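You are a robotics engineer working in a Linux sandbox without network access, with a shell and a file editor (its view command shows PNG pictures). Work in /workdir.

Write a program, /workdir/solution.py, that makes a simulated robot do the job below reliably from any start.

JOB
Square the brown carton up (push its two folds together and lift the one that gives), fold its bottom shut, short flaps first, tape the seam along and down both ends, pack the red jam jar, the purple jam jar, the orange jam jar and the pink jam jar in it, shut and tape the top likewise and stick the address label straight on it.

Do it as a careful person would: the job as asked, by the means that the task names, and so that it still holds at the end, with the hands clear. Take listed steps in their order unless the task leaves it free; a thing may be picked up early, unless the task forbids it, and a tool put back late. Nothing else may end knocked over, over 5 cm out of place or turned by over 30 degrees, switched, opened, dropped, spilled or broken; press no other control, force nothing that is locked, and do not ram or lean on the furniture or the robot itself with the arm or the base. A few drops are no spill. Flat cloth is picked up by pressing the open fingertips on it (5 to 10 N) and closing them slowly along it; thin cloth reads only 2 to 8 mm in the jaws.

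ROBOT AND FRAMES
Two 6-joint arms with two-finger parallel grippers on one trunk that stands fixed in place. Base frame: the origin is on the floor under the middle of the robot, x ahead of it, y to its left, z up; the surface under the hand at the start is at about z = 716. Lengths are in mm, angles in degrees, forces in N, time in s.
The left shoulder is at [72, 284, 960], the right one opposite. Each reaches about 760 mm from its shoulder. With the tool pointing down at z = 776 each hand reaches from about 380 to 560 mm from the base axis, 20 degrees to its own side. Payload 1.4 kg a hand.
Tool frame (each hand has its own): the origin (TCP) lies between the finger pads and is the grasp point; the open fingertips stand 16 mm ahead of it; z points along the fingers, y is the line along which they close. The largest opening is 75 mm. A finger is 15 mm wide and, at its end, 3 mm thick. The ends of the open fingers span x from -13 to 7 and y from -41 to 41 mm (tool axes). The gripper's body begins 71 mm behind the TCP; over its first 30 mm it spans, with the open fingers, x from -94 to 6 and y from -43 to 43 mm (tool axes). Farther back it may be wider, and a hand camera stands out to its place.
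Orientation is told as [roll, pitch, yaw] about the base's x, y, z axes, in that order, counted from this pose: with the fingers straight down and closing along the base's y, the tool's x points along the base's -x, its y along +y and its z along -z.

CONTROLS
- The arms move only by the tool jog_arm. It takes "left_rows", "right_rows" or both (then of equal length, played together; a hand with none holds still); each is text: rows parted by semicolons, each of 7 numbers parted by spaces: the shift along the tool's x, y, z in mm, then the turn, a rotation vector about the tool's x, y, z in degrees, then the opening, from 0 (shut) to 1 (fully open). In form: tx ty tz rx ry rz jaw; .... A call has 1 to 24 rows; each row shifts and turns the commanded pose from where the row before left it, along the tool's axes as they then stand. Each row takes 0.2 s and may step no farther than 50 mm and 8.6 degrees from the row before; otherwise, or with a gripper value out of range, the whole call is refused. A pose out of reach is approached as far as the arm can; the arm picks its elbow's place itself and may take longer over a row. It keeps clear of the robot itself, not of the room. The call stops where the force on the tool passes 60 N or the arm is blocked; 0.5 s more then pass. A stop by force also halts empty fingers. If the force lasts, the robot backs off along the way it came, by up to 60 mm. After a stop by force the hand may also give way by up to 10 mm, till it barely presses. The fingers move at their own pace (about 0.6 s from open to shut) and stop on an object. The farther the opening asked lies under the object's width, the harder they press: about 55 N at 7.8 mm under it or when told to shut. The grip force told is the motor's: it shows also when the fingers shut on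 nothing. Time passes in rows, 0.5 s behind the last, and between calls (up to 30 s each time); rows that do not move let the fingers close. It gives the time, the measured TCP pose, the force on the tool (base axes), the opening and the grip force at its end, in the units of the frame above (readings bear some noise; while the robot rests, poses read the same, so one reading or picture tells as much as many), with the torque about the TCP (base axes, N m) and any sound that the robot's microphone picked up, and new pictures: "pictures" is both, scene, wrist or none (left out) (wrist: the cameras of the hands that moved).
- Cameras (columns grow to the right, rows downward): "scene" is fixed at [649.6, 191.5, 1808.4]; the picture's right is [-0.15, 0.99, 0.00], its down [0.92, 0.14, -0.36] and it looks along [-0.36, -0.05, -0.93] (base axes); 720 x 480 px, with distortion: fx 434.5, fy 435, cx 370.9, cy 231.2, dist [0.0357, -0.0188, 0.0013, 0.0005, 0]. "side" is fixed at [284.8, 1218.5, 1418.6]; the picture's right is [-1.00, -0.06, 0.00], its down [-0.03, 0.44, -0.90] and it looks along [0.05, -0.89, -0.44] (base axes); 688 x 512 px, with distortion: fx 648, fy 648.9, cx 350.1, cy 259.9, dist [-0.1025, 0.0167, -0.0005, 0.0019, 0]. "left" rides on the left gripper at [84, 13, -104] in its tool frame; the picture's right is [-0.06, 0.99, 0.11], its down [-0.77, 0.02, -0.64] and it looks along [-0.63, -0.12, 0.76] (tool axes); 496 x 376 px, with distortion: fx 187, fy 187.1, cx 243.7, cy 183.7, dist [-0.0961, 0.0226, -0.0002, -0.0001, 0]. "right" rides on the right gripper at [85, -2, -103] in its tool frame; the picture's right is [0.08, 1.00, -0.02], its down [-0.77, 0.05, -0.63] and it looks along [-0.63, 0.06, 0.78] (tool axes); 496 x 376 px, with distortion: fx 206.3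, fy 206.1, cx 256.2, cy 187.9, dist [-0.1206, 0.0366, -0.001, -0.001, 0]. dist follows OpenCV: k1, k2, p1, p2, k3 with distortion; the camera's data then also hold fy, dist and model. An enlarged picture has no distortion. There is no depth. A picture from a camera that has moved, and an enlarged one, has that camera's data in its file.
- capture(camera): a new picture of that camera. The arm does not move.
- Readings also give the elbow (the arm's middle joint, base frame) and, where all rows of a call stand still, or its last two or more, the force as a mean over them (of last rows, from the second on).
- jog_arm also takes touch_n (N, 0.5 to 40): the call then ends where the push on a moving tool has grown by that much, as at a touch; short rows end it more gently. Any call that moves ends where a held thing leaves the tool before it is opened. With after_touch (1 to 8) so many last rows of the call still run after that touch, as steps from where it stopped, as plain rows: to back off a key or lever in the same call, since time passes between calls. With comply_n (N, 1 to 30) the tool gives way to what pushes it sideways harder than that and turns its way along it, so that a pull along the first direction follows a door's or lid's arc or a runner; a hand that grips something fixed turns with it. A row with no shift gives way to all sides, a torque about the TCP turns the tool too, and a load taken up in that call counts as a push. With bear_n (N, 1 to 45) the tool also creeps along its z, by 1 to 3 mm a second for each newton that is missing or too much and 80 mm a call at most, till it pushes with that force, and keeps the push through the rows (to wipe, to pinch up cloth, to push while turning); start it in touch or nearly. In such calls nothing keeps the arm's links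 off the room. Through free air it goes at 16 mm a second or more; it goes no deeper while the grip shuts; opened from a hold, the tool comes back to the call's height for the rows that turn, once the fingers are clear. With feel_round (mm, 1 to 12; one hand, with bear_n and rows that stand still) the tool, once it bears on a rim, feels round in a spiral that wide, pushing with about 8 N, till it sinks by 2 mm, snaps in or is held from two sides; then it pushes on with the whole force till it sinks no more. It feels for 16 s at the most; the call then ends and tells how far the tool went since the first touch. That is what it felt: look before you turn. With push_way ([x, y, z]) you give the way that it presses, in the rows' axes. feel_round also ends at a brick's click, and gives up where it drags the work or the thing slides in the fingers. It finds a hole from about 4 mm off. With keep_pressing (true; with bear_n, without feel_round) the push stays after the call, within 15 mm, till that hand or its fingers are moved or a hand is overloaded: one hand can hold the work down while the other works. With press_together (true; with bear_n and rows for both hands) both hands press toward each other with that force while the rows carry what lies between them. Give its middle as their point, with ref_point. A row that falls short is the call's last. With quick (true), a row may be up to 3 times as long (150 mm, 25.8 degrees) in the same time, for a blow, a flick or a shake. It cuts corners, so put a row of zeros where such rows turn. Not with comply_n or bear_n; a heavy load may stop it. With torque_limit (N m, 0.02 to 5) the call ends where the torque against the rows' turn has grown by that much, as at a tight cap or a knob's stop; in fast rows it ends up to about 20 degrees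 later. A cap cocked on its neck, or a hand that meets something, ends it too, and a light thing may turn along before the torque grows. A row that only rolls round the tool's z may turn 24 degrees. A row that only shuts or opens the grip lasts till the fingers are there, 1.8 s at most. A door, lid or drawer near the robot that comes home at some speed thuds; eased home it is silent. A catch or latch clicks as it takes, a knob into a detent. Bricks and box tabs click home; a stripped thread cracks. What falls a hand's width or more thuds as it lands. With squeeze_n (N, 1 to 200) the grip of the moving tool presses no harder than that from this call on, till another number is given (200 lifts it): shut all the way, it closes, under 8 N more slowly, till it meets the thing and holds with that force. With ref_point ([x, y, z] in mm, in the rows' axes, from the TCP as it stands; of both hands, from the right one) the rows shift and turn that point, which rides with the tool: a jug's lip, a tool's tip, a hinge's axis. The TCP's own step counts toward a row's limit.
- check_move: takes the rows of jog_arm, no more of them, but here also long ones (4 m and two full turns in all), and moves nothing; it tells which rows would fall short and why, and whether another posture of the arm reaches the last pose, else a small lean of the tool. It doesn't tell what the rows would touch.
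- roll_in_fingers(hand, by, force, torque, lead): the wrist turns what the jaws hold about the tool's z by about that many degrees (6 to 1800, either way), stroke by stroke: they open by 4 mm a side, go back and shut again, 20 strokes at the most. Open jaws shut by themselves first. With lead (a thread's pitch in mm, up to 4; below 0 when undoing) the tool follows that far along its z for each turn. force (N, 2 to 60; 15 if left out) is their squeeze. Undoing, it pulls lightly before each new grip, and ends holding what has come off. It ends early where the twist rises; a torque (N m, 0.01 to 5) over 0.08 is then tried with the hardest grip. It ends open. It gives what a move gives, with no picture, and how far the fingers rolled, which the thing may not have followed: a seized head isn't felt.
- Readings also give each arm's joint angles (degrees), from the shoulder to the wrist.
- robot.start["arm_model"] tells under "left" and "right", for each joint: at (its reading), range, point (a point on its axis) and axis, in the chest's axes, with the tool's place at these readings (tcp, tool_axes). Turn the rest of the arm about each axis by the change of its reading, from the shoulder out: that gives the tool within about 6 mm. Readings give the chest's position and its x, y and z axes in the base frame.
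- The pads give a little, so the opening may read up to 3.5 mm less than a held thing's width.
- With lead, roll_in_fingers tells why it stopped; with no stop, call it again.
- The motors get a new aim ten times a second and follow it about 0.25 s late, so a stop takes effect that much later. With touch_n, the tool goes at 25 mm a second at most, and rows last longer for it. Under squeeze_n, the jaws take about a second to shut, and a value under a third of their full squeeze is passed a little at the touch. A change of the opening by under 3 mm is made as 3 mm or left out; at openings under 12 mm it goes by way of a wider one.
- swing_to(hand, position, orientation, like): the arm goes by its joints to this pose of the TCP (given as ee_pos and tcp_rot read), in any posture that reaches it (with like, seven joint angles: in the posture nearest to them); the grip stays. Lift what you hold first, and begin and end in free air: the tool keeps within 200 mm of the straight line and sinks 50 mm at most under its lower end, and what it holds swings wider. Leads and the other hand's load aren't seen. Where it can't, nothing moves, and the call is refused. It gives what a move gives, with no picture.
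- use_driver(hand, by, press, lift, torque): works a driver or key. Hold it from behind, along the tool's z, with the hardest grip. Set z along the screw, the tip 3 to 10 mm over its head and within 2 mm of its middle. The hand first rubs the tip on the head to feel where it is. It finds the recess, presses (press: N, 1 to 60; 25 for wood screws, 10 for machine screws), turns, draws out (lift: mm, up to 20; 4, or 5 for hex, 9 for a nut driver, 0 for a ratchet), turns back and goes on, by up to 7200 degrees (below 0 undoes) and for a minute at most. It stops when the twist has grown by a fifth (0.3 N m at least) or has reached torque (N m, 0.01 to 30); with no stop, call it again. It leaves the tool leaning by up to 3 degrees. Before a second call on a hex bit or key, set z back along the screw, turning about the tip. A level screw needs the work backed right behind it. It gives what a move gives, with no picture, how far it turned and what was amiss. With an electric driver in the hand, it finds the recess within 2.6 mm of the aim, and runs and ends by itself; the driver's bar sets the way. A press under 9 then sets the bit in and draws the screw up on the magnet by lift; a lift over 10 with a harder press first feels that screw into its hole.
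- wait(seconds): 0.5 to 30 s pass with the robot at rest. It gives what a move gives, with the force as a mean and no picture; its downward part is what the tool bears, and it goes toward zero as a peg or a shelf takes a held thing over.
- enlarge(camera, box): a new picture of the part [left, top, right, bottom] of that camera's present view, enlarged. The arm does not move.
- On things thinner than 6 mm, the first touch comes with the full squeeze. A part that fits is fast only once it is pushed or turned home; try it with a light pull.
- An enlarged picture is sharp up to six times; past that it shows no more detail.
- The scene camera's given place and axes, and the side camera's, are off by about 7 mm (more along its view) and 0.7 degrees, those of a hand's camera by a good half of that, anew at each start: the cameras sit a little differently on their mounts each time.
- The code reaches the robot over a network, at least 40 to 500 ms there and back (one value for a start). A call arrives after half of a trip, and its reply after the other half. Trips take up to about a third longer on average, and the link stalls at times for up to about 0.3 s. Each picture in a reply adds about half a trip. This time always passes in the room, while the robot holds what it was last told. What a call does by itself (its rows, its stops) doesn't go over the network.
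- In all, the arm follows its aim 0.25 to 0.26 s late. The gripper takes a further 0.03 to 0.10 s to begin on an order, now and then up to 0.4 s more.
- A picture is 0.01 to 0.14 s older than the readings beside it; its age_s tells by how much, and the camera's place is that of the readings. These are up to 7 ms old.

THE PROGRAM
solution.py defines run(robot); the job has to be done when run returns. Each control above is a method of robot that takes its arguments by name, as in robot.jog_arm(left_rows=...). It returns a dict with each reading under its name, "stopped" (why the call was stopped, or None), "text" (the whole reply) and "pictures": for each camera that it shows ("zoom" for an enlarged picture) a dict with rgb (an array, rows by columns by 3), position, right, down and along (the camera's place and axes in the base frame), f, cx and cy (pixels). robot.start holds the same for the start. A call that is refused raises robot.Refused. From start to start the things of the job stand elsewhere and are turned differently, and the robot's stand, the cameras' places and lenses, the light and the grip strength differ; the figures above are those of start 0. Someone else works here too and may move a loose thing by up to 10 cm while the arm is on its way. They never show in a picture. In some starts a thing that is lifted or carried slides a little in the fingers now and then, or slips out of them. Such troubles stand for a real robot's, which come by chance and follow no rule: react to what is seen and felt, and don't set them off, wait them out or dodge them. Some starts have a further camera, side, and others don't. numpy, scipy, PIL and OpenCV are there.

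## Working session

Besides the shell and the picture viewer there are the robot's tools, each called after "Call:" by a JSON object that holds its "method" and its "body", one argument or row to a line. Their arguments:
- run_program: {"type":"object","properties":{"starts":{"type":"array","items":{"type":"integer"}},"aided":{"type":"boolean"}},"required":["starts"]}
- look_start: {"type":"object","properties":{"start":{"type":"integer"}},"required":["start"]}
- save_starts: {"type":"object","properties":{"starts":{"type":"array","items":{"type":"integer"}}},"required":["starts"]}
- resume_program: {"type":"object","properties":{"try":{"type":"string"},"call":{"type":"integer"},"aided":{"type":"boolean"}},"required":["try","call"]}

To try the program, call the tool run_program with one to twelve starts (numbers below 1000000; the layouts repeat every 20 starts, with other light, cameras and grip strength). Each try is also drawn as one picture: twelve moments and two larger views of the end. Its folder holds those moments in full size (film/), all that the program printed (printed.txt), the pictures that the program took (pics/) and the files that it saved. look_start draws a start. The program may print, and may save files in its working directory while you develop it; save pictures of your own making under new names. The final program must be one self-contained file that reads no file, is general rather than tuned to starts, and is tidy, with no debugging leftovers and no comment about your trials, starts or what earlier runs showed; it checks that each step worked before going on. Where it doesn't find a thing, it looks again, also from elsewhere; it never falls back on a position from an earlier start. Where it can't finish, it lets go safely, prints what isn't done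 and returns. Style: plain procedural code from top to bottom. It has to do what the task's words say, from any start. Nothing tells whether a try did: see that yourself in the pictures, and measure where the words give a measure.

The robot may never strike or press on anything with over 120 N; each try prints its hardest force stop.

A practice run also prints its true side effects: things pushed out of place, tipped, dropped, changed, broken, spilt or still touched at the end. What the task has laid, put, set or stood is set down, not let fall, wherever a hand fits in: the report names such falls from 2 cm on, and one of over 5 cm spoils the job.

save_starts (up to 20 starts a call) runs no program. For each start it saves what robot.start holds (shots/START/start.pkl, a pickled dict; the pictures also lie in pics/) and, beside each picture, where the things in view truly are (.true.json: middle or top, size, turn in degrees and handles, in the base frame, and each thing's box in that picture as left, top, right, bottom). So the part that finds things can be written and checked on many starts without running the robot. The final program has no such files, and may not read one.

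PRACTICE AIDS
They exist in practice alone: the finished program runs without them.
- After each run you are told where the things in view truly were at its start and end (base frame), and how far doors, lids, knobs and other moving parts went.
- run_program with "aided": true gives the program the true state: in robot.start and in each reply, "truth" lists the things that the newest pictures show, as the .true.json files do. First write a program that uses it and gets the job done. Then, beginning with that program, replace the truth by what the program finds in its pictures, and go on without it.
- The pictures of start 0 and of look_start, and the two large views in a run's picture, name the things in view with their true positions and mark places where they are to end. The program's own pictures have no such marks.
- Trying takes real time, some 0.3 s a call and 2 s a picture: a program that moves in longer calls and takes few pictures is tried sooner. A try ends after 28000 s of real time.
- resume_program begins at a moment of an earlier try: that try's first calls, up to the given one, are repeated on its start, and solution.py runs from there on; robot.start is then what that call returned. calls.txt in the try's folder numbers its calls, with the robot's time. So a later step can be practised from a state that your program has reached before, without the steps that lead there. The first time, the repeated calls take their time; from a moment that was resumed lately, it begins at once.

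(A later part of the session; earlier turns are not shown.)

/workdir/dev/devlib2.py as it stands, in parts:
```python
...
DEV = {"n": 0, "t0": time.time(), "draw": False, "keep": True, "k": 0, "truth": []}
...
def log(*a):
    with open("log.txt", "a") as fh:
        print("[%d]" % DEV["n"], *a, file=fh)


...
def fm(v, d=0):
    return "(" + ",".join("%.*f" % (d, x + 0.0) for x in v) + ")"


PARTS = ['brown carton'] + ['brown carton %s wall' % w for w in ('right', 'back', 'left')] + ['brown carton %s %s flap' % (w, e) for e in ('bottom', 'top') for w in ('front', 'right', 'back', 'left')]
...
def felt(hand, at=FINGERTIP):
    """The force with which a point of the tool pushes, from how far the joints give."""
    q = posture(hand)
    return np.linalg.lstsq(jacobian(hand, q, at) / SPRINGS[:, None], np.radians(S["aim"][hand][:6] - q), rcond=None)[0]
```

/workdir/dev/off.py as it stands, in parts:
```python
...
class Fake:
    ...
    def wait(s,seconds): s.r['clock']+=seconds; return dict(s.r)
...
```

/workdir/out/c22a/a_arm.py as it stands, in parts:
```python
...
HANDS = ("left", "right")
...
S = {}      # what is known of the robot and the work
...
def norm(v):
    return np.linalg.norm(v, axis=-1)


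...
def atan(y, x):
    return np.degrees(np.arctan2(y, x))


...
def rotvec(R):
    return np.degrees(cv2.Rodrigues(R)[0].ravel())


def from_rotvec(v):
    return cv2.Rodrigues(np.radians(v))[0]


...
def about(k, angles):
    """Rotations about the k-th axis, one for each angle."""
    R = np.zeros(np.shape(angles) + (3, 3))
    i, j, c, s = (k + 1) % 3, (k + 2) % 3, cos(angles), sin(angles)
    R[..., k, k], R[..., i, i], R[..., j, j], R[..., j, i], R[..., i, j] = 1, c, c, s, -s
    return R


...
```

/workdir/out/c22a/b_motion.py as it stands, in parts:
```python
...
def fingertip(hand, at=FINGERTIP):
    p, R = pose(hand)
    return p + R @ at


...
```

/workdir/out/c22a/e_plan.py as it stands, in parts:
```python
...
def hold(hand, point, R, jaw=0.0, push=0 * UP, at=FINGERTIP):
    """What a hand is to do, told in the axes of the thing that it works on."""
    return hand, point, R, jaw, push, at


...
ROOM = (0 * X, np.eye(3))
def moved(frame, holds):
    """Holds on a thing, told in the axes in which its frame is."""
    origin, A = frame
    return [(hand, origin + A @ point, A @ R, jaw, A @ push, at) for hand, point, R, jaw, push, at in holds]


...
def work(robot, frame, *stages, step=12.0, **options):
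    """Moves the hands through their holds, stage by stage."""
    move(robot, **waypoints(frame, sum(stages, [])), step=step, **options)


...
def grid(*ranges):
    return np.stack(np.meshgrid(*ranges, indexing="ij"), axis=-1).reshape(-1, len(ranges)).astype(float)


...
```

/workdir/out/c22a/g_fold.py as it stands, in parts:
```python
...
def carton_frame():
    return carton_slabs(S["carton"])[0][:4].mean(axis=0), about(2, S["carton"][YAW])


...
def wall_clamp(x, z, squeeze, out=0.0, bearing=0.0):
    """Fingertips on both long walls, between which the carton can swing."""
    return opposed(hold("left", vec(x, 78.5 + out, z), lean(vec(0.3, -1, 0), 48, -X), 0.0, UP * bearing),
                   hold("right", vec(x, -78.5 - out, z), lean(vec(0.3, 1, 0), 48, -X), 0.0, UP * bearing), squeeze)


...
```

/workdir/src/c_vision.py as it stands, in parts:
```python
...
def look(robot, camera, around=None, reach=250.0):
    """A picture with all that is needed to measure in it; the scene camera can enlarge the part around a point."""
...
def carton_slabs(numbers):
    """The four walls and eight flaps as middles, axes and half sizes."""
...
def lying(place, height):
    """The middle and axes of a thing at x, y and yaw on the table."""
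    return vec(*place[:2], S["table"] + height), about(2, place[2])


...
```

```bash
cd /workdir && cat >> dev/d2.py <<'P'


def tell_turn(robot, tag):
    mid = (fingertip("left") + fingertip("right")) / 2
    T = {}
    for c in ("scene",):
        T.update({t["name"]: t for t in look(robot, c, mid, 260)["truth"]})
    k = [i for i, n in enumerate(PARTS) if n in T]
    ang = np.array([T[n].get("now", 0.0) if n in T else np.nan for n in PARTS], float)
    sk = np.nanmean([ang[1], 180 - ang[2], ang[3]])
    x = np.r_[0, 0, 0, 0, 90, 0, sk, np.nan_to_num(ang[4:])]
    P = carton_slabs(x)[0]
    P = (P - P[:4].mean(axis=0))[k]
    Q = np.array([T[PARTS[i]]["centre"] for i in k], float)
    R = Rotation.align_vectors(Q - Q.mean(axis=0), P - P.mean(axis=0))[0].as_matrix()
    o = Q.mean(axis=0) - R @ P.mean(axis=0)
    G = about(2, S["spot"][2])
    low = (o + grid((-103, 103), (-78, 78), (-50, 125)) @ R.T)[:, 2].min() - S["table"]
    log("@", tag, "up", fm(R[:, 2] @ G, 2), "tip%.0f" % atan((R[:, 2] @ G)[0], R[2, 2]), "low%.0f" % low, "flaps", fm(ang[8:]), "sk%.0f" % sk,
        *[h[0] + fm((fingertip(h) - o) @ R) + " F" + fm(felt(h) @ G, 1) for h in HANDS], "z%.0f d%.0f" % (mid[2] - S["table"], norm(fingertip("left") - fingertip("right"))))


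def turn_test(robot, x=-25, z=-60, sq=5, pieces=6):
    frame, goal = carton_frame(), lying(S["spot"], 0)
    work(robot, frame, wall_clamp(x, z, 0, 30), wall_clamp(x, z, 0), wall_clamp(x, z, sq), step=10)
    tell_turn(robot, "clamp")
    a, b = moved(frame, wall_clamp(x, z, sq)), moved(goal, wall_clamp(-45, 190, sq, 0, 0.5))
    for k in np.linspace(0, 1, pieces + 1)[1:]:
        work(robot, ROOM, [hold(p[0], p[1] + (q[1] - p[1]) * k, from_rotvec(rotvec(q[2] @ p[2].T) * k) @ p[2], 0.0, p[4] + (q[4] - p[4]) * k) for p, q in zip(a, b)], step=10)
        tell_turn(robot, "lift %.1f" % k)
    robot.wait(seconds=3)
    tell_turn(robot, "waited")
    work(robot, goal, wall_clamp(-45, 165, sq), wall_clamp(-10, 140, sq), step=6)
    tell_turn(robot, "half")
    work(robot, goal, wall_clamp(25, 106, sq), step=6)
    tell_turn(robot, "down")
P
dev/rs "119/155@331 119/147@248 119/153@255" 'turn_test(robot)'
```

```text
[(759.2, '119_start155', 331), (520.4, '119_start147', 248), (526.9, '119_start153', 255)]
```

Call:
{"method": "resume_program", "body": {
  "try": "119_start147",
  "call": 248,
  "aided": true
}}

```text
start 147: the program ran to its end; ended at 545 s after 20 calls; force stops 0; side effects: jam carton front top is still touched; jam carton back top is still touched; picture: runs/120_start147/film.png
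truly, at the start (base frame, mm): brown carton middle [425.0, -54.0, 725.0], turned -115.0 degrees; jam jar middle [414.0, -411.0, 763.0], turned 178.0 degrees; brown carton inside top [387.0, -36.0, 802.0], turned -115.0 degrees; jam jar middle [430.0, -516.0, 763.0], turned -149.0 degrees; jam jar middle [326.0, -513.0, 763.0], turned 113.0 degrees; jam jar middle [331.0, -434.0, 763.0], turned -36.0 degrees; address label middle [481.0, 346.0, 799.0], turned -104.0 degrees; label feeder middle [506.0, 340.0, 761.0], turned -104.0 degrees; jar tray middle [375.0, -462.0, 729.0], turned 176.0 degrees; red tape gun middle [456.0, 195.0, 752.0], turned -5.0 degrees; brown carton right top flap middle [427.0, -247.0, 728.0], turned to -0.0 degrees (shut 90.0, open 0.0); brown carton right wall middle [352.0, -213.0, 728.0], turned to 2.0 degrees (shut 90.0, open 0.0); brown carton back top flap middle [441.0, -226.0, 734.0], turned to 0.0 degrees (shut 90.0, open 0.0); brown carton back wall middle [363.0, -190.0, 734.0], turned to 178.0 degrees (shut 90.0, open 0.0); brown carton right bottom flap middle [277.0, -178.0, 728.0], turned to -0.0 degrees (shut 90.0, open 0.0); brown carton back bottom flap middle [284.0, -154.0, 734.0], turned to 0.0 degrees (shut 90.0, open 0.0)
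truly, at the end (base frame, mm): brown carton middle [393.0, -122.0, 788.0], turned -153.0 degrees; jam jar middle [414.0, -411.0, 763.0], turned 178.0 degrees; brown carton inside top [354.0, -57.0, 746.0], turned -153.0 degrees; jam jar middle [430.0, -516.0, 763.0], turned -149.0 degrees; jam jar middle [326.0, -513.0, 763.0], turned 113.0 degrees; jam jar middle [331.0, -434.0, 763.0], turned -36.0 degrees; address label middle [481.0, 346.0, 799.0], turned -104.0 degrees; brown carton left top flap middle [459.0, -2.0, 855.0], turned to 0.0 degrees (shut 90.0, open 0.0); brown carton front top flap middle [403.0, -115.0, 874.0], turned to 1.2 degrees (shut 90.0, open 0.0); brown carton back top flap middle [337.0, 17.0, 872.0], turned to 6.9 degrees (shut 90.0, open 0.0); brown carton left wall middle [449.0, -8.0, 773.0], turned to 90.2 degrees (shut 90.0, open 0.0); brown carton left bottom flap middle [410.0, -28.0, 734.0], turned to 89.7 degrees (shut 90.0, open 0.0); brown carton front bottom flap middle [370.0, -92.0, 740.0], turned to 89.3 degrees (shut 90.0, open 0.0); brown carton back wall middle [325.0, 15.0, 786.0], turned to 89.8 degrees (shut 90.0, open 0.0); brown carton right top flap middle [279.0, -92.0, 883.0], turned to 0.9 degrees (shut 90.0, open 0.0); brown carton back bottom flap middle [336.0, -22.0, 739.0], turned to 90.1 degrees (shut 90.0, open 0.0)
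truly, parts that move: brown carton right top flap turns from 90 (shut) to 0 (open) degrees: -0 at the start, -0 to 1 on the way, 0.9 at the end; brown carton right wall turns from 90 (shut) to 0 (open) degrees: 2 at the start, 2 to 135 on the way, 90.2 at the end; brown carton back top flap turns from 90 (shut) to 0 (open) degrees: 0 at the start, -0.9 to 6.9 on the way, 6.9 at the end; brown carton back wall turns from 90 (shut) to 0 (open) degrees: 178 at the start, 45 to 178 on the way, 89.8 at the end; brown carton right bottom flap turns from 90 (shut) to 0 (open) degrees: -0 at the start, -0 to 98.7 on the way, 89.8 at the end; brown carton back bottom flap turns from 90 (shut) to 0 (open) degrees: 0 at the start, -78.4 to 90.3 on the way, 90.1 at the end; soap bar drawer slides from 0 (shut) to 270 (open) mm: 0 at the start, 0 to 0 on the way, 0 at the end; brown carton left bottom flap turns from 90 (shut) to 0 (open) degrees: 0 at the start, -3.3 to 98.2 on the way, 89.7 at the end
calls 268 real 832
```

```bash
cd /workdir && cat runs/120_start147/log.txt; ls runs/120_start147/views
```

```text
[250] @ clamp up (-0.00,-0.00,-1.00) tip-180 low-1 flaps (2,nan,1,0) sk90 l(-24,-79,58) F(0.2,-5.2,-0.7) r(-25,77,59) F(0.0,4.8,-0.0) z65 d155
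[252] @ lift 0.2 up (-0.14,-0.01,-0.99) tip-172 low-2 flaps (2,nan,1,0) sk90 l(-24,-79,56) F(-0.1,-4.3,0.7) r(-26,77,59) F(-0.3,3.9,1.2) z83 d156
[254] @ lift 0.3 up (-0.32,-0.01,-0.95) tip-161 low-3 flaps (2,nan,1,0) sk90 l(-25,-79,55) F(-0.1,-2.6,1.7) r(-26,77,57) F(-0.3,4.0,1.2) z103 d156
[256] @ lift 0.5 up (-0.54,-0.01,-0.84) tip-147 low-4 flaps (2,nan,2,0) sk90 l(-26,-78,55) F(-0.2,-2.4,2.1) r(-27,77,56) F(0.0,4.4,0.9) z125 d156
[258] @ lift 0.7 up (-0.82,-0.02,-0.57) tip-125 low-4 flaps (2,nan,2,0) sk90 l(-30,-79,53) F(-0.4,-2.0,2.3) r(-30,77,56) F(-0.1,4.3,1.1) z146 d155
[260] @ lift 0.8 up (-0.92,-0.05,0.39) tip-67 low-2 flaps (3,1,2,0) sk90 l(-36,-78,56) F(-0.4,-2.6,1.8) r(-32,77,63) F(-0.2,4.1,1.3) z167 d155
[262] @ lift 1.0 up (0.00,0.00,1.00) tip0 low0 flaps (1,1,1,0) sk90 l(-34,-45,156) F(-0.8,0.7,1.7) r(-31,79,143) F(0.1,0.0,1.6) z200 d125
[264] @ waited up (-0.00,0.01,1.00) tip-0 low-0 flaps (1,1,1,0) sk90 l(-34,-43,157) F(-0.8,0.7,1.7) r(-32,81,142) F(0.1,0.0,1.6) z200 d125
[266] @ half up (0.00,0.01,1.00) tip0 low-0 flaps (1,1,1,0) sk90 l(-67,-39,114) F(-0.3,-0.6,-0.5) r(-64,78,96) F(-0.3,0.4,0.3) z156 d118
[268] @ down up (0.14,0.01,0.99) tip8 low-1 flaps (1,1,7,0) sk90 l(-86,-20,116) F(1.0,-2.9,-6.3) r(-82,79,61) F(-0.5,1.0,-0.1) z140 d113
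250_scene.pkl
252_scene.pkl
254_scene.pkl
256_scene.pkl
258_scene.pkl
260_scene.pkl
262_scene.pkl
264_scene.pkl
266_scene.pkl
268_scene.pkl
```

```bash
cd /workdir && dev/rs "119/155@331 119/147@248 119/153@255" 'turn_test(robot, sq=9)'
```

```text
[(759.2, '119_start155', 331), (520.4, '119_start147', 248), (526.9, '119_start153', 255)]
```

Call:
{"method": "resume_program", "body": {
  "try": "119_start147",
  "call": 248,
  "aided": true
}}

```text
start 147: the program ran to its end; ended at 547 s after 21 calls; force stops 0; side effects: jam carton back top is still touched; jam carton front top is still touched; picture: runs/121_start147/film.png
truly, at the start (base frame, mm): brown carton middle [425.0, -54.0, 725.0], turned -115.0 degrees; jam jar middle [414.0, -411.0, 763.0], turned 178.0 degrees; brown carton inside top [387.0, -36.0, 802.0], turned -115.0 degrees; jam jar middle [430.0, -516.0, 763.0], turned -149.0 degrees; jam jar middle [326.0, -513.0, 763.0], turned 113.0 degrees; jam jar middle [331.0, -434.0, 763.0], turned -36.0 degrees; address label middle [481.0, 346.0, 799.0], turned -104.0 degrees; label feeder middle [506.0, 340.0, 761.0], turned -104.0 degrees; jar tray middle [375.0, -462.0, 729.0], turned 176.0 degrees; red tape gun middle [456.0, 195.0, 752.0], turned -5.0 degrees; brown carton right top flap middle [427.0, -247.0, 728.0], turned to -0.0 degrees (shut 90.0, open 0.0); brown carton right wall middle [352.0, -213.0, 728.0], turned to 2.0 degrees (shut 90.0, open 0.0); brown carton back top flap middle [441.0, -226.0, 734.0], turned to 0.0 degrees (shut 90.0, open 0.0); brown carton back wall middle [363.0, -190.0, 734.0], turned to 178.0 degrees (shut 90.0, open 0.0); brown carton right bottom flap middle [277.0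, -178.0, 728.0], turned to -0.0 degrees (shut 90.0, open 0.0); brown carton back bottom flap middle [284.0, -154.0, 734.0], turned to 0.0 degrees (shut 90.0, open 0.0)
truly, at the end (base frame, mm): brown carton middle [395.0, -145.0, 794.0], turned -153.0 degrees; jam jar middle [414.0, -411.0, 763.0], turned 178.0 degrees; brown carton inside top [351.0, -80.0, 753.0], turned -153.0 degrees; jam jar middle [430.0, -516.0, 763.0], turned -149.0 degrees; jam jar middle [326.0, -513.0, 763.0], turned 113.0 degrees; jam jar middle [331.0, -434.0, 763.0], turned -36.0 degrees; address label middle [481.0, 346.0, 799.0], turned -104.0 degrees; brown carton left top flap middle [464.0, -22.0, 852.0], turned to 0.0 degrees (shut 90.0, open 0.0); brown carton front top flap middle [409.0, -132.0, 877.0], turned to 7.6 degrees (shut 90.0, open 0.0); brown carton back top flap middle [343.0, -2.0, 878.0], turned to 4.1 degrees (shut 90.0, open 0.0); brown carton left wall middle [448.0, -30.0, 771.0], turned to 90.2 degrees (shut 90.0, open 0.0); brown carton back wall middle [325.0, -8.0, 794.0], turned to 89.8 degrees (shut 90.0, open 0.0); brown carton left bottom flap middle [406.0, -52.0, 736.0], turned to 89.7 degrees (shut 90.0, open 0.0); brown carton right top flap middle [288.0, -113.0, 897.0], turned to 0.7 degrees (shut 90.0, open 0.0); brown carton front bottom flap middle [367.0, -115.0, 747.0], turned to 89.7 degrees (shut 90.0, open 0.0); brown carton back bottom flap middle [333.0, -46.0, 747.0], turned to 90.1 degrees (shut 90.0, open 0.0)
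truly, parts that move: brown carton right top flap turns from 90 (shut) to 0 (open) degrees: -0 at the start, -0 to 0.9 on the way, 0.7 at the end; brown carton right wall turns from 90 (shut) to 0 (open) degrees: 2 at the start, 2 to 90.2 on the way, 90.2 at the end; brown carton back top flap turns from 90 (shut) to 0 (open) degrees: 0 at the start, 0 to 4.2 on the way, 4.1 at the end; brown carton back wall turns from 90 (shut) to 0 (open) degrees: 178 at the start, 89.8 to 178 on the way, 89.8 at the end; brown carton right bottom flap turns from 90 (shut) to 0 (open) degrees: -0 at the start, -0 to 89.8 on the way, 89.8 at the end; brown carton back bottom flap turns from 90 (shut) to 0 (open) degrees: 0 at the start, 0 to 90.1 on the way, 90.1 at the end; brown carton front bottom flap turns from 90 (shut) to 0 (open) degrees: 89.3 at the start, 89.3 to 89.7 on the way, 89.7 at the end; brown carton left bottom flap turns from 90 (shut) to 0 (open) degrees: 89.8 at the start, 89.7 to 89.8 on the way, 89.7 at the end
calls 269 real 56
```

```bash
cd /workdir && cat runs/121_start147/log.txt
```

```text
[251] @ clamp up (-0.01,0.00,-1.00) tip-180 low-2 flaps (5,nan,4,0) sk90 l(-23,-78,57) F(0.4,-10.3,-1.7) r(-26,75,61) F(-0.0,8.4,0.2) z66 d152
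[253] @ lift 0.2 up (-0.15,-0.01,-0.99) tip-171 low-3 flaps (5,nan,4,0) sk90 l(-24,-77,56) F(0.0,-6.2,1.8) r(-26,75,60) F(-0.9,7.6,1.3) z84 d152
[255] @ lift 0.3 up (-0.34,-0.02,-0.94) tip-160 low-4 flaps (5,nan,4,0) sk90 l(-25,-77,54) F(-0.1,-7.1,1.5) r(-27,75,59) F(-0.3,7.8,1.2) z105 d152
[257] @ lift 0.5 up (-0.55,-0.02,-0.84) tip-147 low-4 flaps (5,nan,4,0) sk90 l(-27,-77,53) F(-0.3,-5.2,2.9) r(-29,75,58) F(-0.0,7.8,1.3) z125 d152
[259] @ lift 0.7 up (-0.85,-0.04,-0.53) tip-122 low-3 flaps (5,nan,4,0) sk90 l(-30,-77,52) F(-0.1,-6.3,1.9) r(-31,75,58) F(0.2,7.9,1.0) z147 d153
[261] @ lift 0.8 up (-0.92,-0.04,0.39) tip-67 low-2 flaps (6,1,4,0) sk90 l(-37,-77,56) F(-0.3,-6.3,2.0) r(-34,75,61) F(-0.5,7.8,1.2) z169 d152
[262]    >> heard: thud
[263] @ lift 1.0 up (0.00,0.00,1.00) tip0 low-0 flaps (1,1,0,0) sk90 l(-53,-48,180) F(-0.4,-2.5,0.1) r(-39,47,151) F(0.6,0.3,1.7) z216 d100
[265] @ waited up (0.00,0.00,1.00) tip0 low-0 flaps (1,1,0,0) sk90 l(-53,-48,180) F(-0.4,-2.5,0.1) r(-39,47,151) F(0.6,0.3,1.7) z216 d100
[267] @ half up (0.00,-0.00,1.00) tip0 low-0 flaps (1,1,0,0) sk90 l(-86,-45,136) F(0.2,-1.2,-0.5) r(-72,40,114) F(0.9,1.6,-1.7) z175 d88
[269] @ down up (0.22,-0.01,0.98) tip13 low-2 flaps (8,1,4,0) sk90 l(-86,-36,121) F(0.1,-1.5,-3.4) r(-75,30,117) F(1.1,3.0,-8.4) z168 d67
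```

```bash
cd /workdir && python3 - <<'P'
s=open('dev/d2.py').read()
s=s.replace("pieces=6):","pieces=(0.33, 0.67, 0.83, 1)):").replace("for k in np.linspace(0, 1, pieces + 1)[1:]:","for k in pieces:").replace('"lift %.1f" % k','"lift %.2f" % k')
s=s.replace('''    for c in ("scene",):
        T.update''','''    for c in DEV.get("cams", ()):
        T.update({t["name"]: t for t in look(robot, c)["truth"]})
    for c in ("scene",):
        T.update''')
open('dev/d2.py','w').write(s)
P
dev/rs "119/155@331 119/147@248 119/153@255" 'DEV["cams"] = HANDS
turn_test(robot, sq=7, pieces=(0.67,0.8,0.84,0.87,0.9,0.93,0.96,1))'; cat dev/v.py
```

```text
[(759.2, '119_start155', 331), (520.4, '119_start147', 248), (526.9, '119_start153', 255)]
# usage: v.py cols width run:call[,call...] ...   (montage of kept views -> out/a.png)
import sys,glob,pickle,cv2
from PIL import Image,ImageDraw
cols,w=int(sys.argv[1]),int(sys.argv[2]); ims=[]
for a in sys.argv[3:]:
    r,cs=a.split(':'); r=r.replace('/','_start')
    for c in cs.split(','):
        for f in glob.glob('/workdir/runs/%s/views/%03d_*'%(r,int(c))):
            i=Image.fromarray(cv2.imdecode(pickle.load(open(f,'rb'))['rgb'],1)); i=i.resize((w,int(i.height*w/i.width)),Image.LANCZOS)
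            ImageDraw.Draw(i).text((3,3),r+' '+c,fill=(255,255,0)); ims.append(i)
rows=[ims[k:k+cols] for k in range(0,len(ims),cols)]; hs=[max(i.height for i in r) for r in rows]
M=Image.new('RGB',(w*cols,sum(hs)))
for j,r in enumerate(rows):
    for k,i in enumerate(r): M.paste(i,(k*w,sum(hs[:j])))
M.save('/workdir/out/a.png')
```

Call:
{"method": "resume_program", "body": {
  "try": "119_start147",
  "call": 248,
  "aided": true
}}

```text
start 147: the program ran to its end; ended at 552 s after 48 calls; force stops 0; side effects: jam carton back top is still touched; jam carton front top is still touched; picture: runs/122_start147/film.png
truly, at the start (base frame, mm): brown carton middle [425.0, -54.0, 725.0], turned -115.0 degrees; jam jar middle [414.0, -411.0, 763.0], turned 178.0 degrees; brown carton inside top [387.0, -36.0, 802.0], turned -115.0 degrees; jam jar middle [430.0, -516.0, 763.0], turned -149.0 degrees; jam jar middle [326.0, -513.0, 763.0], turned 113.0 degrees; jam jar middle [331.0, -434.0, 763.0], turned -36.0 degrees; address label middle [481.0, 346.0, 799.0], turned -104.0 degrees; label feeder middle [506.0, 340.0, 761.0], turned -104.0 degrees; jar tray middle [375.0, -462.0, 729.0], turned 176.0 degrees; red tape gun middle [456.0, 195.0, 752.0], turned -5.0 degrees; brown carton right top flap middle [427.0, -247.0, 728.0], turned to -0.0 degrees (shut 90.0, open 0.0); brown carton right wall middle [352.0, -213.0, 728.0], turned to 2.0 degrees (shut 90.0, open 0.0); brown carton back top flap middle [441.0, -226.0, 734.0], turned to 0.0 degrees (shut 90.0, open 0.0); brown carton back wall middle [363.0, -190.0, 734.0], turned to 178.0 degrees (shut 90.0, open 0.0); brown carton right bottom flap middle [277.0, -178.0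, 728.0], turned to -0.0 degrees (shut 90.0, open 0.0); brown carton back bottom flap middle [284.0, -154.0, 734.0], turned to 0.0 degrees (shut 90.0, open 0.0)
truly, at the end (base frame, mm): brown carton middle [403.0, -130.0, 797.0], turned -149.0 degrees; jam jar middle [414.0, -411.0, 763.0], turned 178.0 degrees; brown carton inside top [354.0, -70.0, 757.0], turned -149.0 degrees; jam jar middle [430.0, -516.0, 763.0], turned -149.0 degrees; jam jar middle [326.0, -513.0, 763.0], turned 113.0 degrees; jam jar middle [331.0, -434.0, 763.0], turned -36.0 degrees; address label middle [481.0, 346.0, 799.0], turned -104.0 degrees; brown carton left top flap middle [468.0, -3.0, 851.0], turned to 0.0 degrees (shut 90.0, open 0.0); brown carton front top flap middle [420.0, -114.0, 880.0], turned to 8.8 degrees (shut 90.0, open 0.0); brown carton back top flap middle [348.0, 8.0, 882.0], turned to 8.7 degrees (shut 90.0, open 0.0); brown carton left wall middle [449.0, -13.0, 771.0], turned to 90.2 degrees (shut 90.0, open 0.0); brown carton back wall middle [325.0, 2.0, 799.0], turned to 89.8 degrees (shut 90.0, open 0.0); brown carton right top flap middle [300.0, -104.0, 904.0], turned to 0.9 degrees (shut 90.0, open 0.0); brown carton left bottom flap middle [406.0, -38.0, 738.0], turned to 89.7 degrees (shut 90.0, open 0.0); brown carton front bottom flap middle [372.0, -103.0, 751.0], turned to 89.3 degrees (shut 90.0, open 0.0); brown carton back bottom flap middle [334.0, -37.0, 752.0], turned to 90.1 degrees (shut 90.0, open 0.0)
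truly, parts that move: brown carton right top flap turns from 90 (shut) to 0 (open) degrees: -0 at the start, -0 to 1.2 on the way, 0.9 at the end; brown carton right wall turns from 90 (shut) to 0 (open) degrees: 2 at the start, 2 to 90.2 on the way, 90.2 at the end; brown carton back top flap turns from 90 (shut) to 0 (open) degrees: 0 at the start, 0 to 8.7 on the way, 8.7 at the end; brown carton back wall turns from 90 (shut) to 0 (open) degrees: 178 at the start, 89.8 to 178 on the way, 89.8 at the end; brown carton right bottom flap turns from 90 (shut) to 0 (open) degrees: -0 at the start, -0 to 89.8 on the way, 89.8 at the end; brown carton back bottom flap turns from 90 (shut) to 0 (open) degrees: 0 at the start, 0 to 90.1 on the way, 90.1 at the end; brown carton front bottom flap turns from 90 (shut) to 0 (open) degrees: 89.3 at the start, 89.3 to 89.3 on the way, 89.3 at the end; brown carton left bottom flap turns from 90 (shut) to 0 (open) degrees: 89.8 at the start, 89.7 to 89.8 on the way, 89.7 at the end
calls 296 real 73
```

```bash
cd /workdir && cat runs/122_start147/log.txt
```

```text
[252] @ clamp up (-0.00,-0.01,-1.00) tip-180 low-1 flaps (4,nan,2,0) sk90 l(-24,-78,57) F(0.1,-6.2,-0.2) r(-25,75,61) F(-0.0,6.6,0.2) z65 d154
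[256] @ lift 0.67 up (-0.99,-0.05,0.13) tip-83 low-1 flaps (5,1,3,0) sk90 l(-35,-78,54) F(-0.0,-5.4,1.0) r(-29,76,62) F(0.1,6.3,0.9) z148 d154
[260] @ lift 0.80 up (-0.94,-0.06,0.34) tip-70 low-2 flaps (5,1,3,0) sk90 l(-37,-78,55) F(-0.2,-5.2,1.3) r(-31,75,63) F(-0.3,6.0,1.2) z164 d153
[264] @ lift 0.84 up (-0.90,-0.06,0.43) tip-65 low-2 flaps (5,1,3,0) sk90 l(-37,-77,55) F(-0.0,-4.7,1.8) r(-32,76,63) F(-0.2,6.0,1.2) z169 d153
[268] @ lift 0.87 up (-0.85,-0.06,0.52) tip-59 low-2 flaps (5,1,3,0) sk90 l(-37,-78,56) F(-0.1,-4.9,1.5) r(-32,75,64) F(0.0,6.0,1.2) z173 d153
[272] @ lift 0.90 up (-0.00,0.00,1.00) tip-0 low0 flaps (1,1,1,0) sk90 l(-47,-64,130) F(-0.0,-6.3,0.4) r(-39,88,124) F(-0.4,6.0,1.2) z178 d153
[276] @ lift 0.93 up (-0.00,0.01,1.00) tip-0 low-0 flaps (1,1,1,0) sk90 l(-50,-38,167) F(-0.5,-0.9,-0.0) r(-32,65,139) F(0.6,0.1,1.1) z204 d108
[280] @ lift 0.96 up (-0.00,0.01,1.00) tip-0 low-0 flaps (1,1,1,0) sk90 l(-49,-38,170) F(-0.6,0.0,0.2) r(-32,64,144) F(0.3,-0.2,0.8) z208 d107
[284] @ lift 1.00 up (-0.00,0.01,1.00) tip-0 low-0 flaps (1,1,1,0) sk90 l(-46,-37,176) F(-0.2,0.6,0.4) r(-31,63,148) F(0.2,-0.7,1.3) z213 d105
[288] @ waited up (-0.00,0.01,1.00) tip-0 low-0 flaps (1,1,1,0) sk90 l(-46,-37,176) F(-0.2,0.6,0.4) r(-31,63,148) F(0.2,-0.7,1.3) z213 d105
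[292] @ half up (0.05,-0.01,1.00) tip3 low-1 flaps (3,1,1,0) sk90 l(-72,-41,122) F(0.1,-1.1,-0.9) r(-58,55,120) F(1.3,1.7,-4.4) z173 d98
[296] @ down up (0.26,0.00,0.96) tip15 low-2 flaps (9,1,9,0) sk90 l(-76,-24,120) F(0.3,-3.5,-5.4) r(-59,48,120) F(1.5,2.4,-10.4) z172 d73
```

```bash
cd /workdir && sed -n 250,475p src/c_vision.py
```

```text
# The carton's numbers: the middle of its front wall, its turn (yaw, tip, roll), the angle between its walls,
# and the angles of the bottom flaps and the top flaps on the front, right, back and left wall.
PLACE, YAW, TIP, ROLL, SKEW, BOTTOM, TOP = slice(0, 3), 3, 4, 5, 6, slice(7, 11), slice(11, 15)
CARD = 3.5
HALF_LONG, HALF_SHORT, HALF_HIGH, FLAP = 101.75, 76.75, 48.2, 76.2


def carton_axes(numbers):
    return about(2, numbers[YAW]) @ about(0, numbers[TIP]) @ about(1, numbers[ROLL])


def carton_slabs(numbers):
    """The four walls and eight flaps as middles, axes and half sizes."""
    skew = numbers[SKEW]
    rise, long, short = vec(cos(skew), 0, sin(skew)), 100 + sin(skew) * CARD / 2, 75 + sin(skew) * CARD / 2
    layer = UP * CARD * max(cos(skew), 0) ** 2
    middles = np.array([0 * X, long * X + short * rise, 2 * short * rise + layer, short * rise - long * X + layer])
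    A = about(1, -vec(0, skew, 180, 180 + skew))
    widths, hinges = vec(100, 75, 100, 75), HALF_HIGH - vec(0, 3.8, 0, 3.8)
    slabs = [(middles, A, np.column_stack([widths, hinges, np.full(4, CARD / 2)]))]
    for end, angles in ((-1, numbers[BOTTOM]), (1, numbers[TOP])):
        F = A @ about(0, end * angles)
        slabs.append((middles + end * (hinges[:, None] * Y + FLAP / 2 * F[..., 1]), F,
                      np.column_stack([widths - 3, np.full(4, FLAP / 2), np.full(4, CARD / 2)])))
    middles, A, halves = map(np.concatenate, zip(*slabs))
    return numbers[PLACE] + middles @ carton_axes(numbers).T, carton_axes(numbers) @ A, halves


def upper_face(numbers):
    """The upper face of the flat carton, as slabs without thickness."""
    middles, A, halves = (part[[2, 3, 6, 7, 10, 11]] for part in carton_slabs(numbers))
    return middles + UP * CARD / 2, A, halves * (1, 1, 0.01)


def find_flat_carton(view):
    """The numbers of the flat carton in a picture of the whole table, or None."""
    score, (x, y, yaw) = best_match(from_above(view, card), lambda x, y: 3 * oblong(x, y, 350, 249) - 2 * oblong(x, y, 382, 281),
                                    np.arange(-150, -30, 3), 240)
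    if score < 0.5:
        return None
    guess = np.r_[x - 75 * cos(yaw), y - 75 * sin(yaw), S["table"] + CARD / 2, yaw, 0, 0, 2, np.zeros(8)]
    return fit([view], brown, upper_face, guess, np.r_[20, 20, 0, 5, np.zeros(11)], (16, 10))[0]


# ---------------------------------------------------------------- the other things

# In the tape gun's own axes: x from the handle to the nose, z up as it lies, counted from the middle of the tape's width.
GUN_HEIGHT, HUB, HANDLE, ROLLER = 25.0, vec(37, 11, 0), vec(-91, -17, 0), vec(142, -48, 0)
GUN_BALLS = np.array([(x, -17, 0, 17) for x in range(-145, -20, 24)] + [(37 + 27 * cos(k), 11 + 27 * sin(k), 2, 30) for k in range(0, 360, 45)]
                     + [(-25, -20, -8, 20), (70, -42, -8, 20), (105, -25, 0, 24), (128, -52, 0, 25), (138, -42, 0, 22)], float)
# For each angle by which the gun can rest rolled about its handle: how steeply its nose then rises, and its height.
GUN_RESTS = {0: (0, GUN_HEIGHT), 90: (7, 47), -90: (20, 48), 180: (0, 27)}
FEEDER_HEIGHT, TRAY_FLOOR = 75.0, 5.5
JAR_SHAPE = 2.84       # a jar's height over its lid's radius


def joined(*parts):
    return tuple(map(np.concatenate, zip(*parts)))


def slab(middle, A, half):
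    return middle[None], A[None], vec(*half)[None]


def disc(middle, radius, A=np.eye(3)):
    return np.tile(middle, (8, 1)), A @ about(2, np.arange(0, 180, 22.5)), np.tile(vec(radius, radius / 5, 0.1), (8, 1))


def lying(place, height):
    """The middle and axes of a thing at x, y and yaw on the table."""
    return vec(*place[:2], S["table"] + height), about(2, place[2])


def gun_red(middle, A):
    return joined(slab(middle + A @ HANDLE, A, (66, 11.5, 10)), disc(middle + A @ (HUB + 25 * UP), 36.5, A))


def gun_frame(place, rolled=0):
    rise, height = GUN_RESTS[rolled]
    return place * (1, 1, 0) + UP * (S["table"] + height), about(2, place[..., 2]) @ about(1, -rise) @ about(0, rolled)


def gun_boxes(place, rolled=0):
    middle, A = gun_frame(place, rolled)
    return [(middle + A @ at, A, half) for at, half in ((HANDLE, vec(68, 14, 16)), (HUB, vec(52, 52, 33)), (vec(115, -40, 0), vec(40, 32, 28)))]


def find_gun(robot, view):
    def shape(x, y):
        off = np.hypot(x - HUB[0], y - HUB[1])
        return 1.5 * (off < 36) - 0.5 * (off < 52) + 2 * oblong(x + 91, y + 17, 130, 24) - 0.5 * oblong(x + 91, y + 17, 150, 56)

    score, place = best_match(from_above(view, red, 38), shape, np.arange(-180, 180, 5), 172)
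    if score > 0.55:
        near = look(robot, "scene", lying(place, 30)[0], 190) if view["camera"] == "scene" else view
        place, cover, share = fit([near], red, lambda x: gun_red(*gun_frame(x)), place, vec(10, 10, 5), (10, 5, 3))
        log("gun", fm(place, 1), "%.2f %.2f %.2f" % (score, share, cover[2, 2]))  #DEV
        return place if share > 0.6 and cover[2, 2] < 1 else None


def gun_likeness(views, middles, A):
    """For each of many frames of the gun, how well the pictures agree with the colours of its handle, hub, roll, roller and plate."""
    sides, rim = about(0, np.arange(0, 360, 45)) @ UP, about(2, np.arange(0, 360, 22.5)) @ X
    parts = [(red, [(HANDLE + x * X + out * (0, 10, 15), out) for x in range(-55, 41, 19) for out in sides]),
             (red, [(HUB + 25 * UP + 30 * out, UP) for out in rim] + [(HUB - 25 * UP + 29 * out, -UP) for out in rim[2:7]]),
             (orange, [(HUB + z * UP + 50 * out, out) for z in (-18, 0, 18) for out in rim] + [(HUB - 25 * UP + 45 * out, -UP) for out in rim[1:8]]),
             (orange, [(ROLLER + z * UP + 10 * out, out) for z in (-15, 0, 15) for out in rim[::2]]),
             (steel, [(point, -UP) for point in grid(range(-25, 60, 20), (-22, 0, 18), [-28])])]
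    total = 0.0
    for view, (colour, marks) in itertools.product(views, parts):
        offsets, normals = np.einsum("njk,mik->inmj", A, marks)
        points = middles[:, None] + offsets
        facing = (unit(view["eye"] - points) * normals).sum(axis=2)
        total += (evidence(view, colour, points).clip(-0.5, 1) * np.clip(3 * facing - 0.5, 0, 1)).sum(axis=1)
    return total


def find_label(robot, view, height=FEEDER_HEIGHT, around=None):
    """The label's place at a height; once it has been seen, it is sought only around where it should be."""
    seen, around = from_above(view, white, height), S.get("label") if around is None else around
    if around is not None:
        seen[norm(table_grid(MAP_X, MAP_Y)[..., :2] - around[:2]) > 185] = -1
    score, place = best_match(seen, lambda x, y: 1.7 * oblong(x, y, 114, 76) - 0.7 * oblong(x, y, 146, 112), np.arange(-85, 95, 5), 96)
    if score > 0.55:
        near = look(robot, "scene", lying(place, height)[0], 120) if view["camera"] == "scene" else view
        place, _, share = fit([near], white, lambda x: slab(*lying(x, height), (57, 38, 0.1)), place, vec(10, 10, 5), (8, 4, 3))
        log("label", fm(place, 1), "%.2f %.2f" % (score, share))  #DEV
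        return place if share > 0.72 else None


def feeder_boxes(place):
    middle, A = lying(place, FEEDER_HEIGHT)
    return [(middle + A @ vec(26, 0, -38), A, vec(60, 61, 38)), (middle, A, vec(57, 38, 1))]


def tray_boxes(place):
    return [(*lying(place, 8), vec(place[3], place[3], 16) / 2)]


def find_tray(_, view):
    seen = -from_above(view, green, 10) * (S["on table"] > 0)
    seen[covered(view, carton_slabs(S["carton"])) | (MAP_Y > 100)] = -1
    found = []
    for size in range(172, 220, 8):
        score, place = best_match(seen, lambda x, y: 4 * oblong(x, y, size, size) - 3 * oblong(x, y, size + 28, size + 28), np.arange(-45, 45, 3), 168)
        found.append((score, *place, size - 8))
    log("tray", fm(max(found), 2))  #DEV
    return vec(*max(found)[1:]) if max(found)[0] > 0.5 else None


def find_lids(view, around, reach, height, radii=np.arange(21, 28, 0.5), clearness=0.48):
    """The round edges of a lid's size near a place, as x, y, z and radius, the clearest first."""
    steps, (x, y), found = np.arange(-reach, reach + 1.0), np.mgrid[-30:31, -30:31], []
    points = table_grid(around[0] + steps, around[1] + steps, height)
    light = cv2.GaussianBlur(np.log(sample(view["rgb"], project(view, points)) + 10), (0, 0), 0.6)
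    edges = np.nan_to_num(((np.gradient(light, axis=0) + 1j * np.gradient(light, axis=1)) ** 2).sum(axis=2))
    edges /= np.abs(edges) + 0.01
    for radius in radii:
        ring = np.exp(-(np.hypot(x, y) - radius) ** 2 + 2j * np.arctan2(y, x))
        score = (cv2.filter2D(edges.real, -1, ring.real) + cv2.filter2D(edges.imag, -1, ring.imag)) / np.abs(ring).sum()
        peaks = (score > clearness) & (score == cv2.dilate(score, np.ones((9, 9))))
        found += [(value, *point, radius) for value, point in zip(score[peaks], points[peaks])]
    lids = []
    for value, *lid in sorted(found, reverse=True):
        if all(norm(known[:2] - lid[:2]) > 40 for known in lids):
            tell_lid(view, value, lid)  #DEV
            lids.append(vec(*lid))
    return lids


def largest_patch(mask):
    """The corners, in x and y, of the hull round a map's largest patch."""
    patch = max(cv2.findContours(mask.astype(np.uint8), cv2.RETR_EXTERNAL, cv2.CHAIN_APPROX_SIMPLE)[0], key=cv2.contourArea, default=None)
    if patch is None or cv2.contourArea(patch) * CELL ** 2 < 12000:
        return np.zeros((0, 2))
    return cv2.approxPolyDP(cv2.convexHull(patch), 2, True)[:, 0, ::-1] * CELL + (MAP_X[0], MAP_Y[0])


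def find_placard(view, known):
    """A box that holds the placard, leaning back from the line of its foot."""
    pale = from_above(view, lambda hues: np.minimum(hues[..., 0] - hues[..., 1] / 3 - 0.05, -yellow(hues))) > 0
    pale &= ~known & (S["on table"] > 8) & (MAP_X > 500)[:, None]
    corners = largest_patch(cv2.morphologyEx(cv2.medianBlur(pale.astype(np.uint8), 7), cv2.MORPH_OPEN, np.ones((7, 7))))
    sides = [(one, two) for one, two in zip(corners, np.roll(corners, 1, axis=0)) if abs(one[1] - two[1]) > 180]
    if not sides:
        return [(vec(800, 0, S["table"]), np.eye(3), vec(200, 600, 280))]
    one, two = sorted(min(sides, key=lambda side: side[0][0] + side[1][0]), key=lambda corner: corner[1])
    A = about(2, atan(*(two - one)[::-1]) - 90) @ about(1, 15)
    return [(vec(*(one + two) / 2, S["table"]) + A @ vec(60, 0, 150), A, vec(60, norm(two - one) / 2 + 15, 150))]


def find_cloth(view):
    corners = largest_patch((from_above(view, yellow) > 0) & (S["on table"] > 0) & (MAP_X > 500)[:, None])
    if len(corners) < 3:
        return []
    middle, size, yaw = cv2.minAreaRect(corners.astype(np.float32))
    return [(*lying((*middle, yaw), 8), vec(*size, 16) / 2)]


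def find_bench():
    """A box for the higher furniture that begins at the table's right end."""
    top = table_grid(MAP_X, MAP_Y)[S["on table"] > 0]
    right, left = (top[np.abs(top[:, 1] - y) < CELL, 0].min() for y in (-250, 350))
    A = about(2, atan(right - left, 600))
    return [(A @ vec(400, (top @ A)[:, 1].min() - 295, S["table"]), A, vec(700, 300, 175))]


def distance_inside(mask):
    inner, outer = (cv2.distanceTransform(part.astype(np.uint8), cv2.DIST_L2, 5) for part in (mask, ~mask))
    return (inner - outer) * CELL


def on_map(chart, points):
    i, j = (np.clip(np.rint((points[..., k] - axis[0]) / CELL).astype(int), 0, len(axis) - 1) for k, axis in enumerate((MAP_X, MAP_Y)))
    return chart[i, j]


def find_table(view):
    """A map of how far each place lies inside the table's edge."""
    bare = cv2.medianBlur(from_above(view, green), 3) > 0
    _, labels, sizes, _ = cv2.connectedComponentsWithStats(cv2.morphologyEx(bare.astype(np.uint8), cv2.MORPH_OPEN, np.ones((3, 3))))
    middle = np.unique(labels[(MAP_X > 300) & (MAP_X < 650)][:, np.abs(MAP_Y) < 380])
    bare = np.isin(labels, [k for k in middle if k and sizes[k, cv2.CC_STAT_AREA] > 300])
    hull = cv2.fillConvexPoly(np.zeros(bare.shape, np.uint8), cv2.convexHull(np.argwhere(bare)[:, ::-1].astype(np.int32)), 1)
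    return distance_inside(hull > 0)
```

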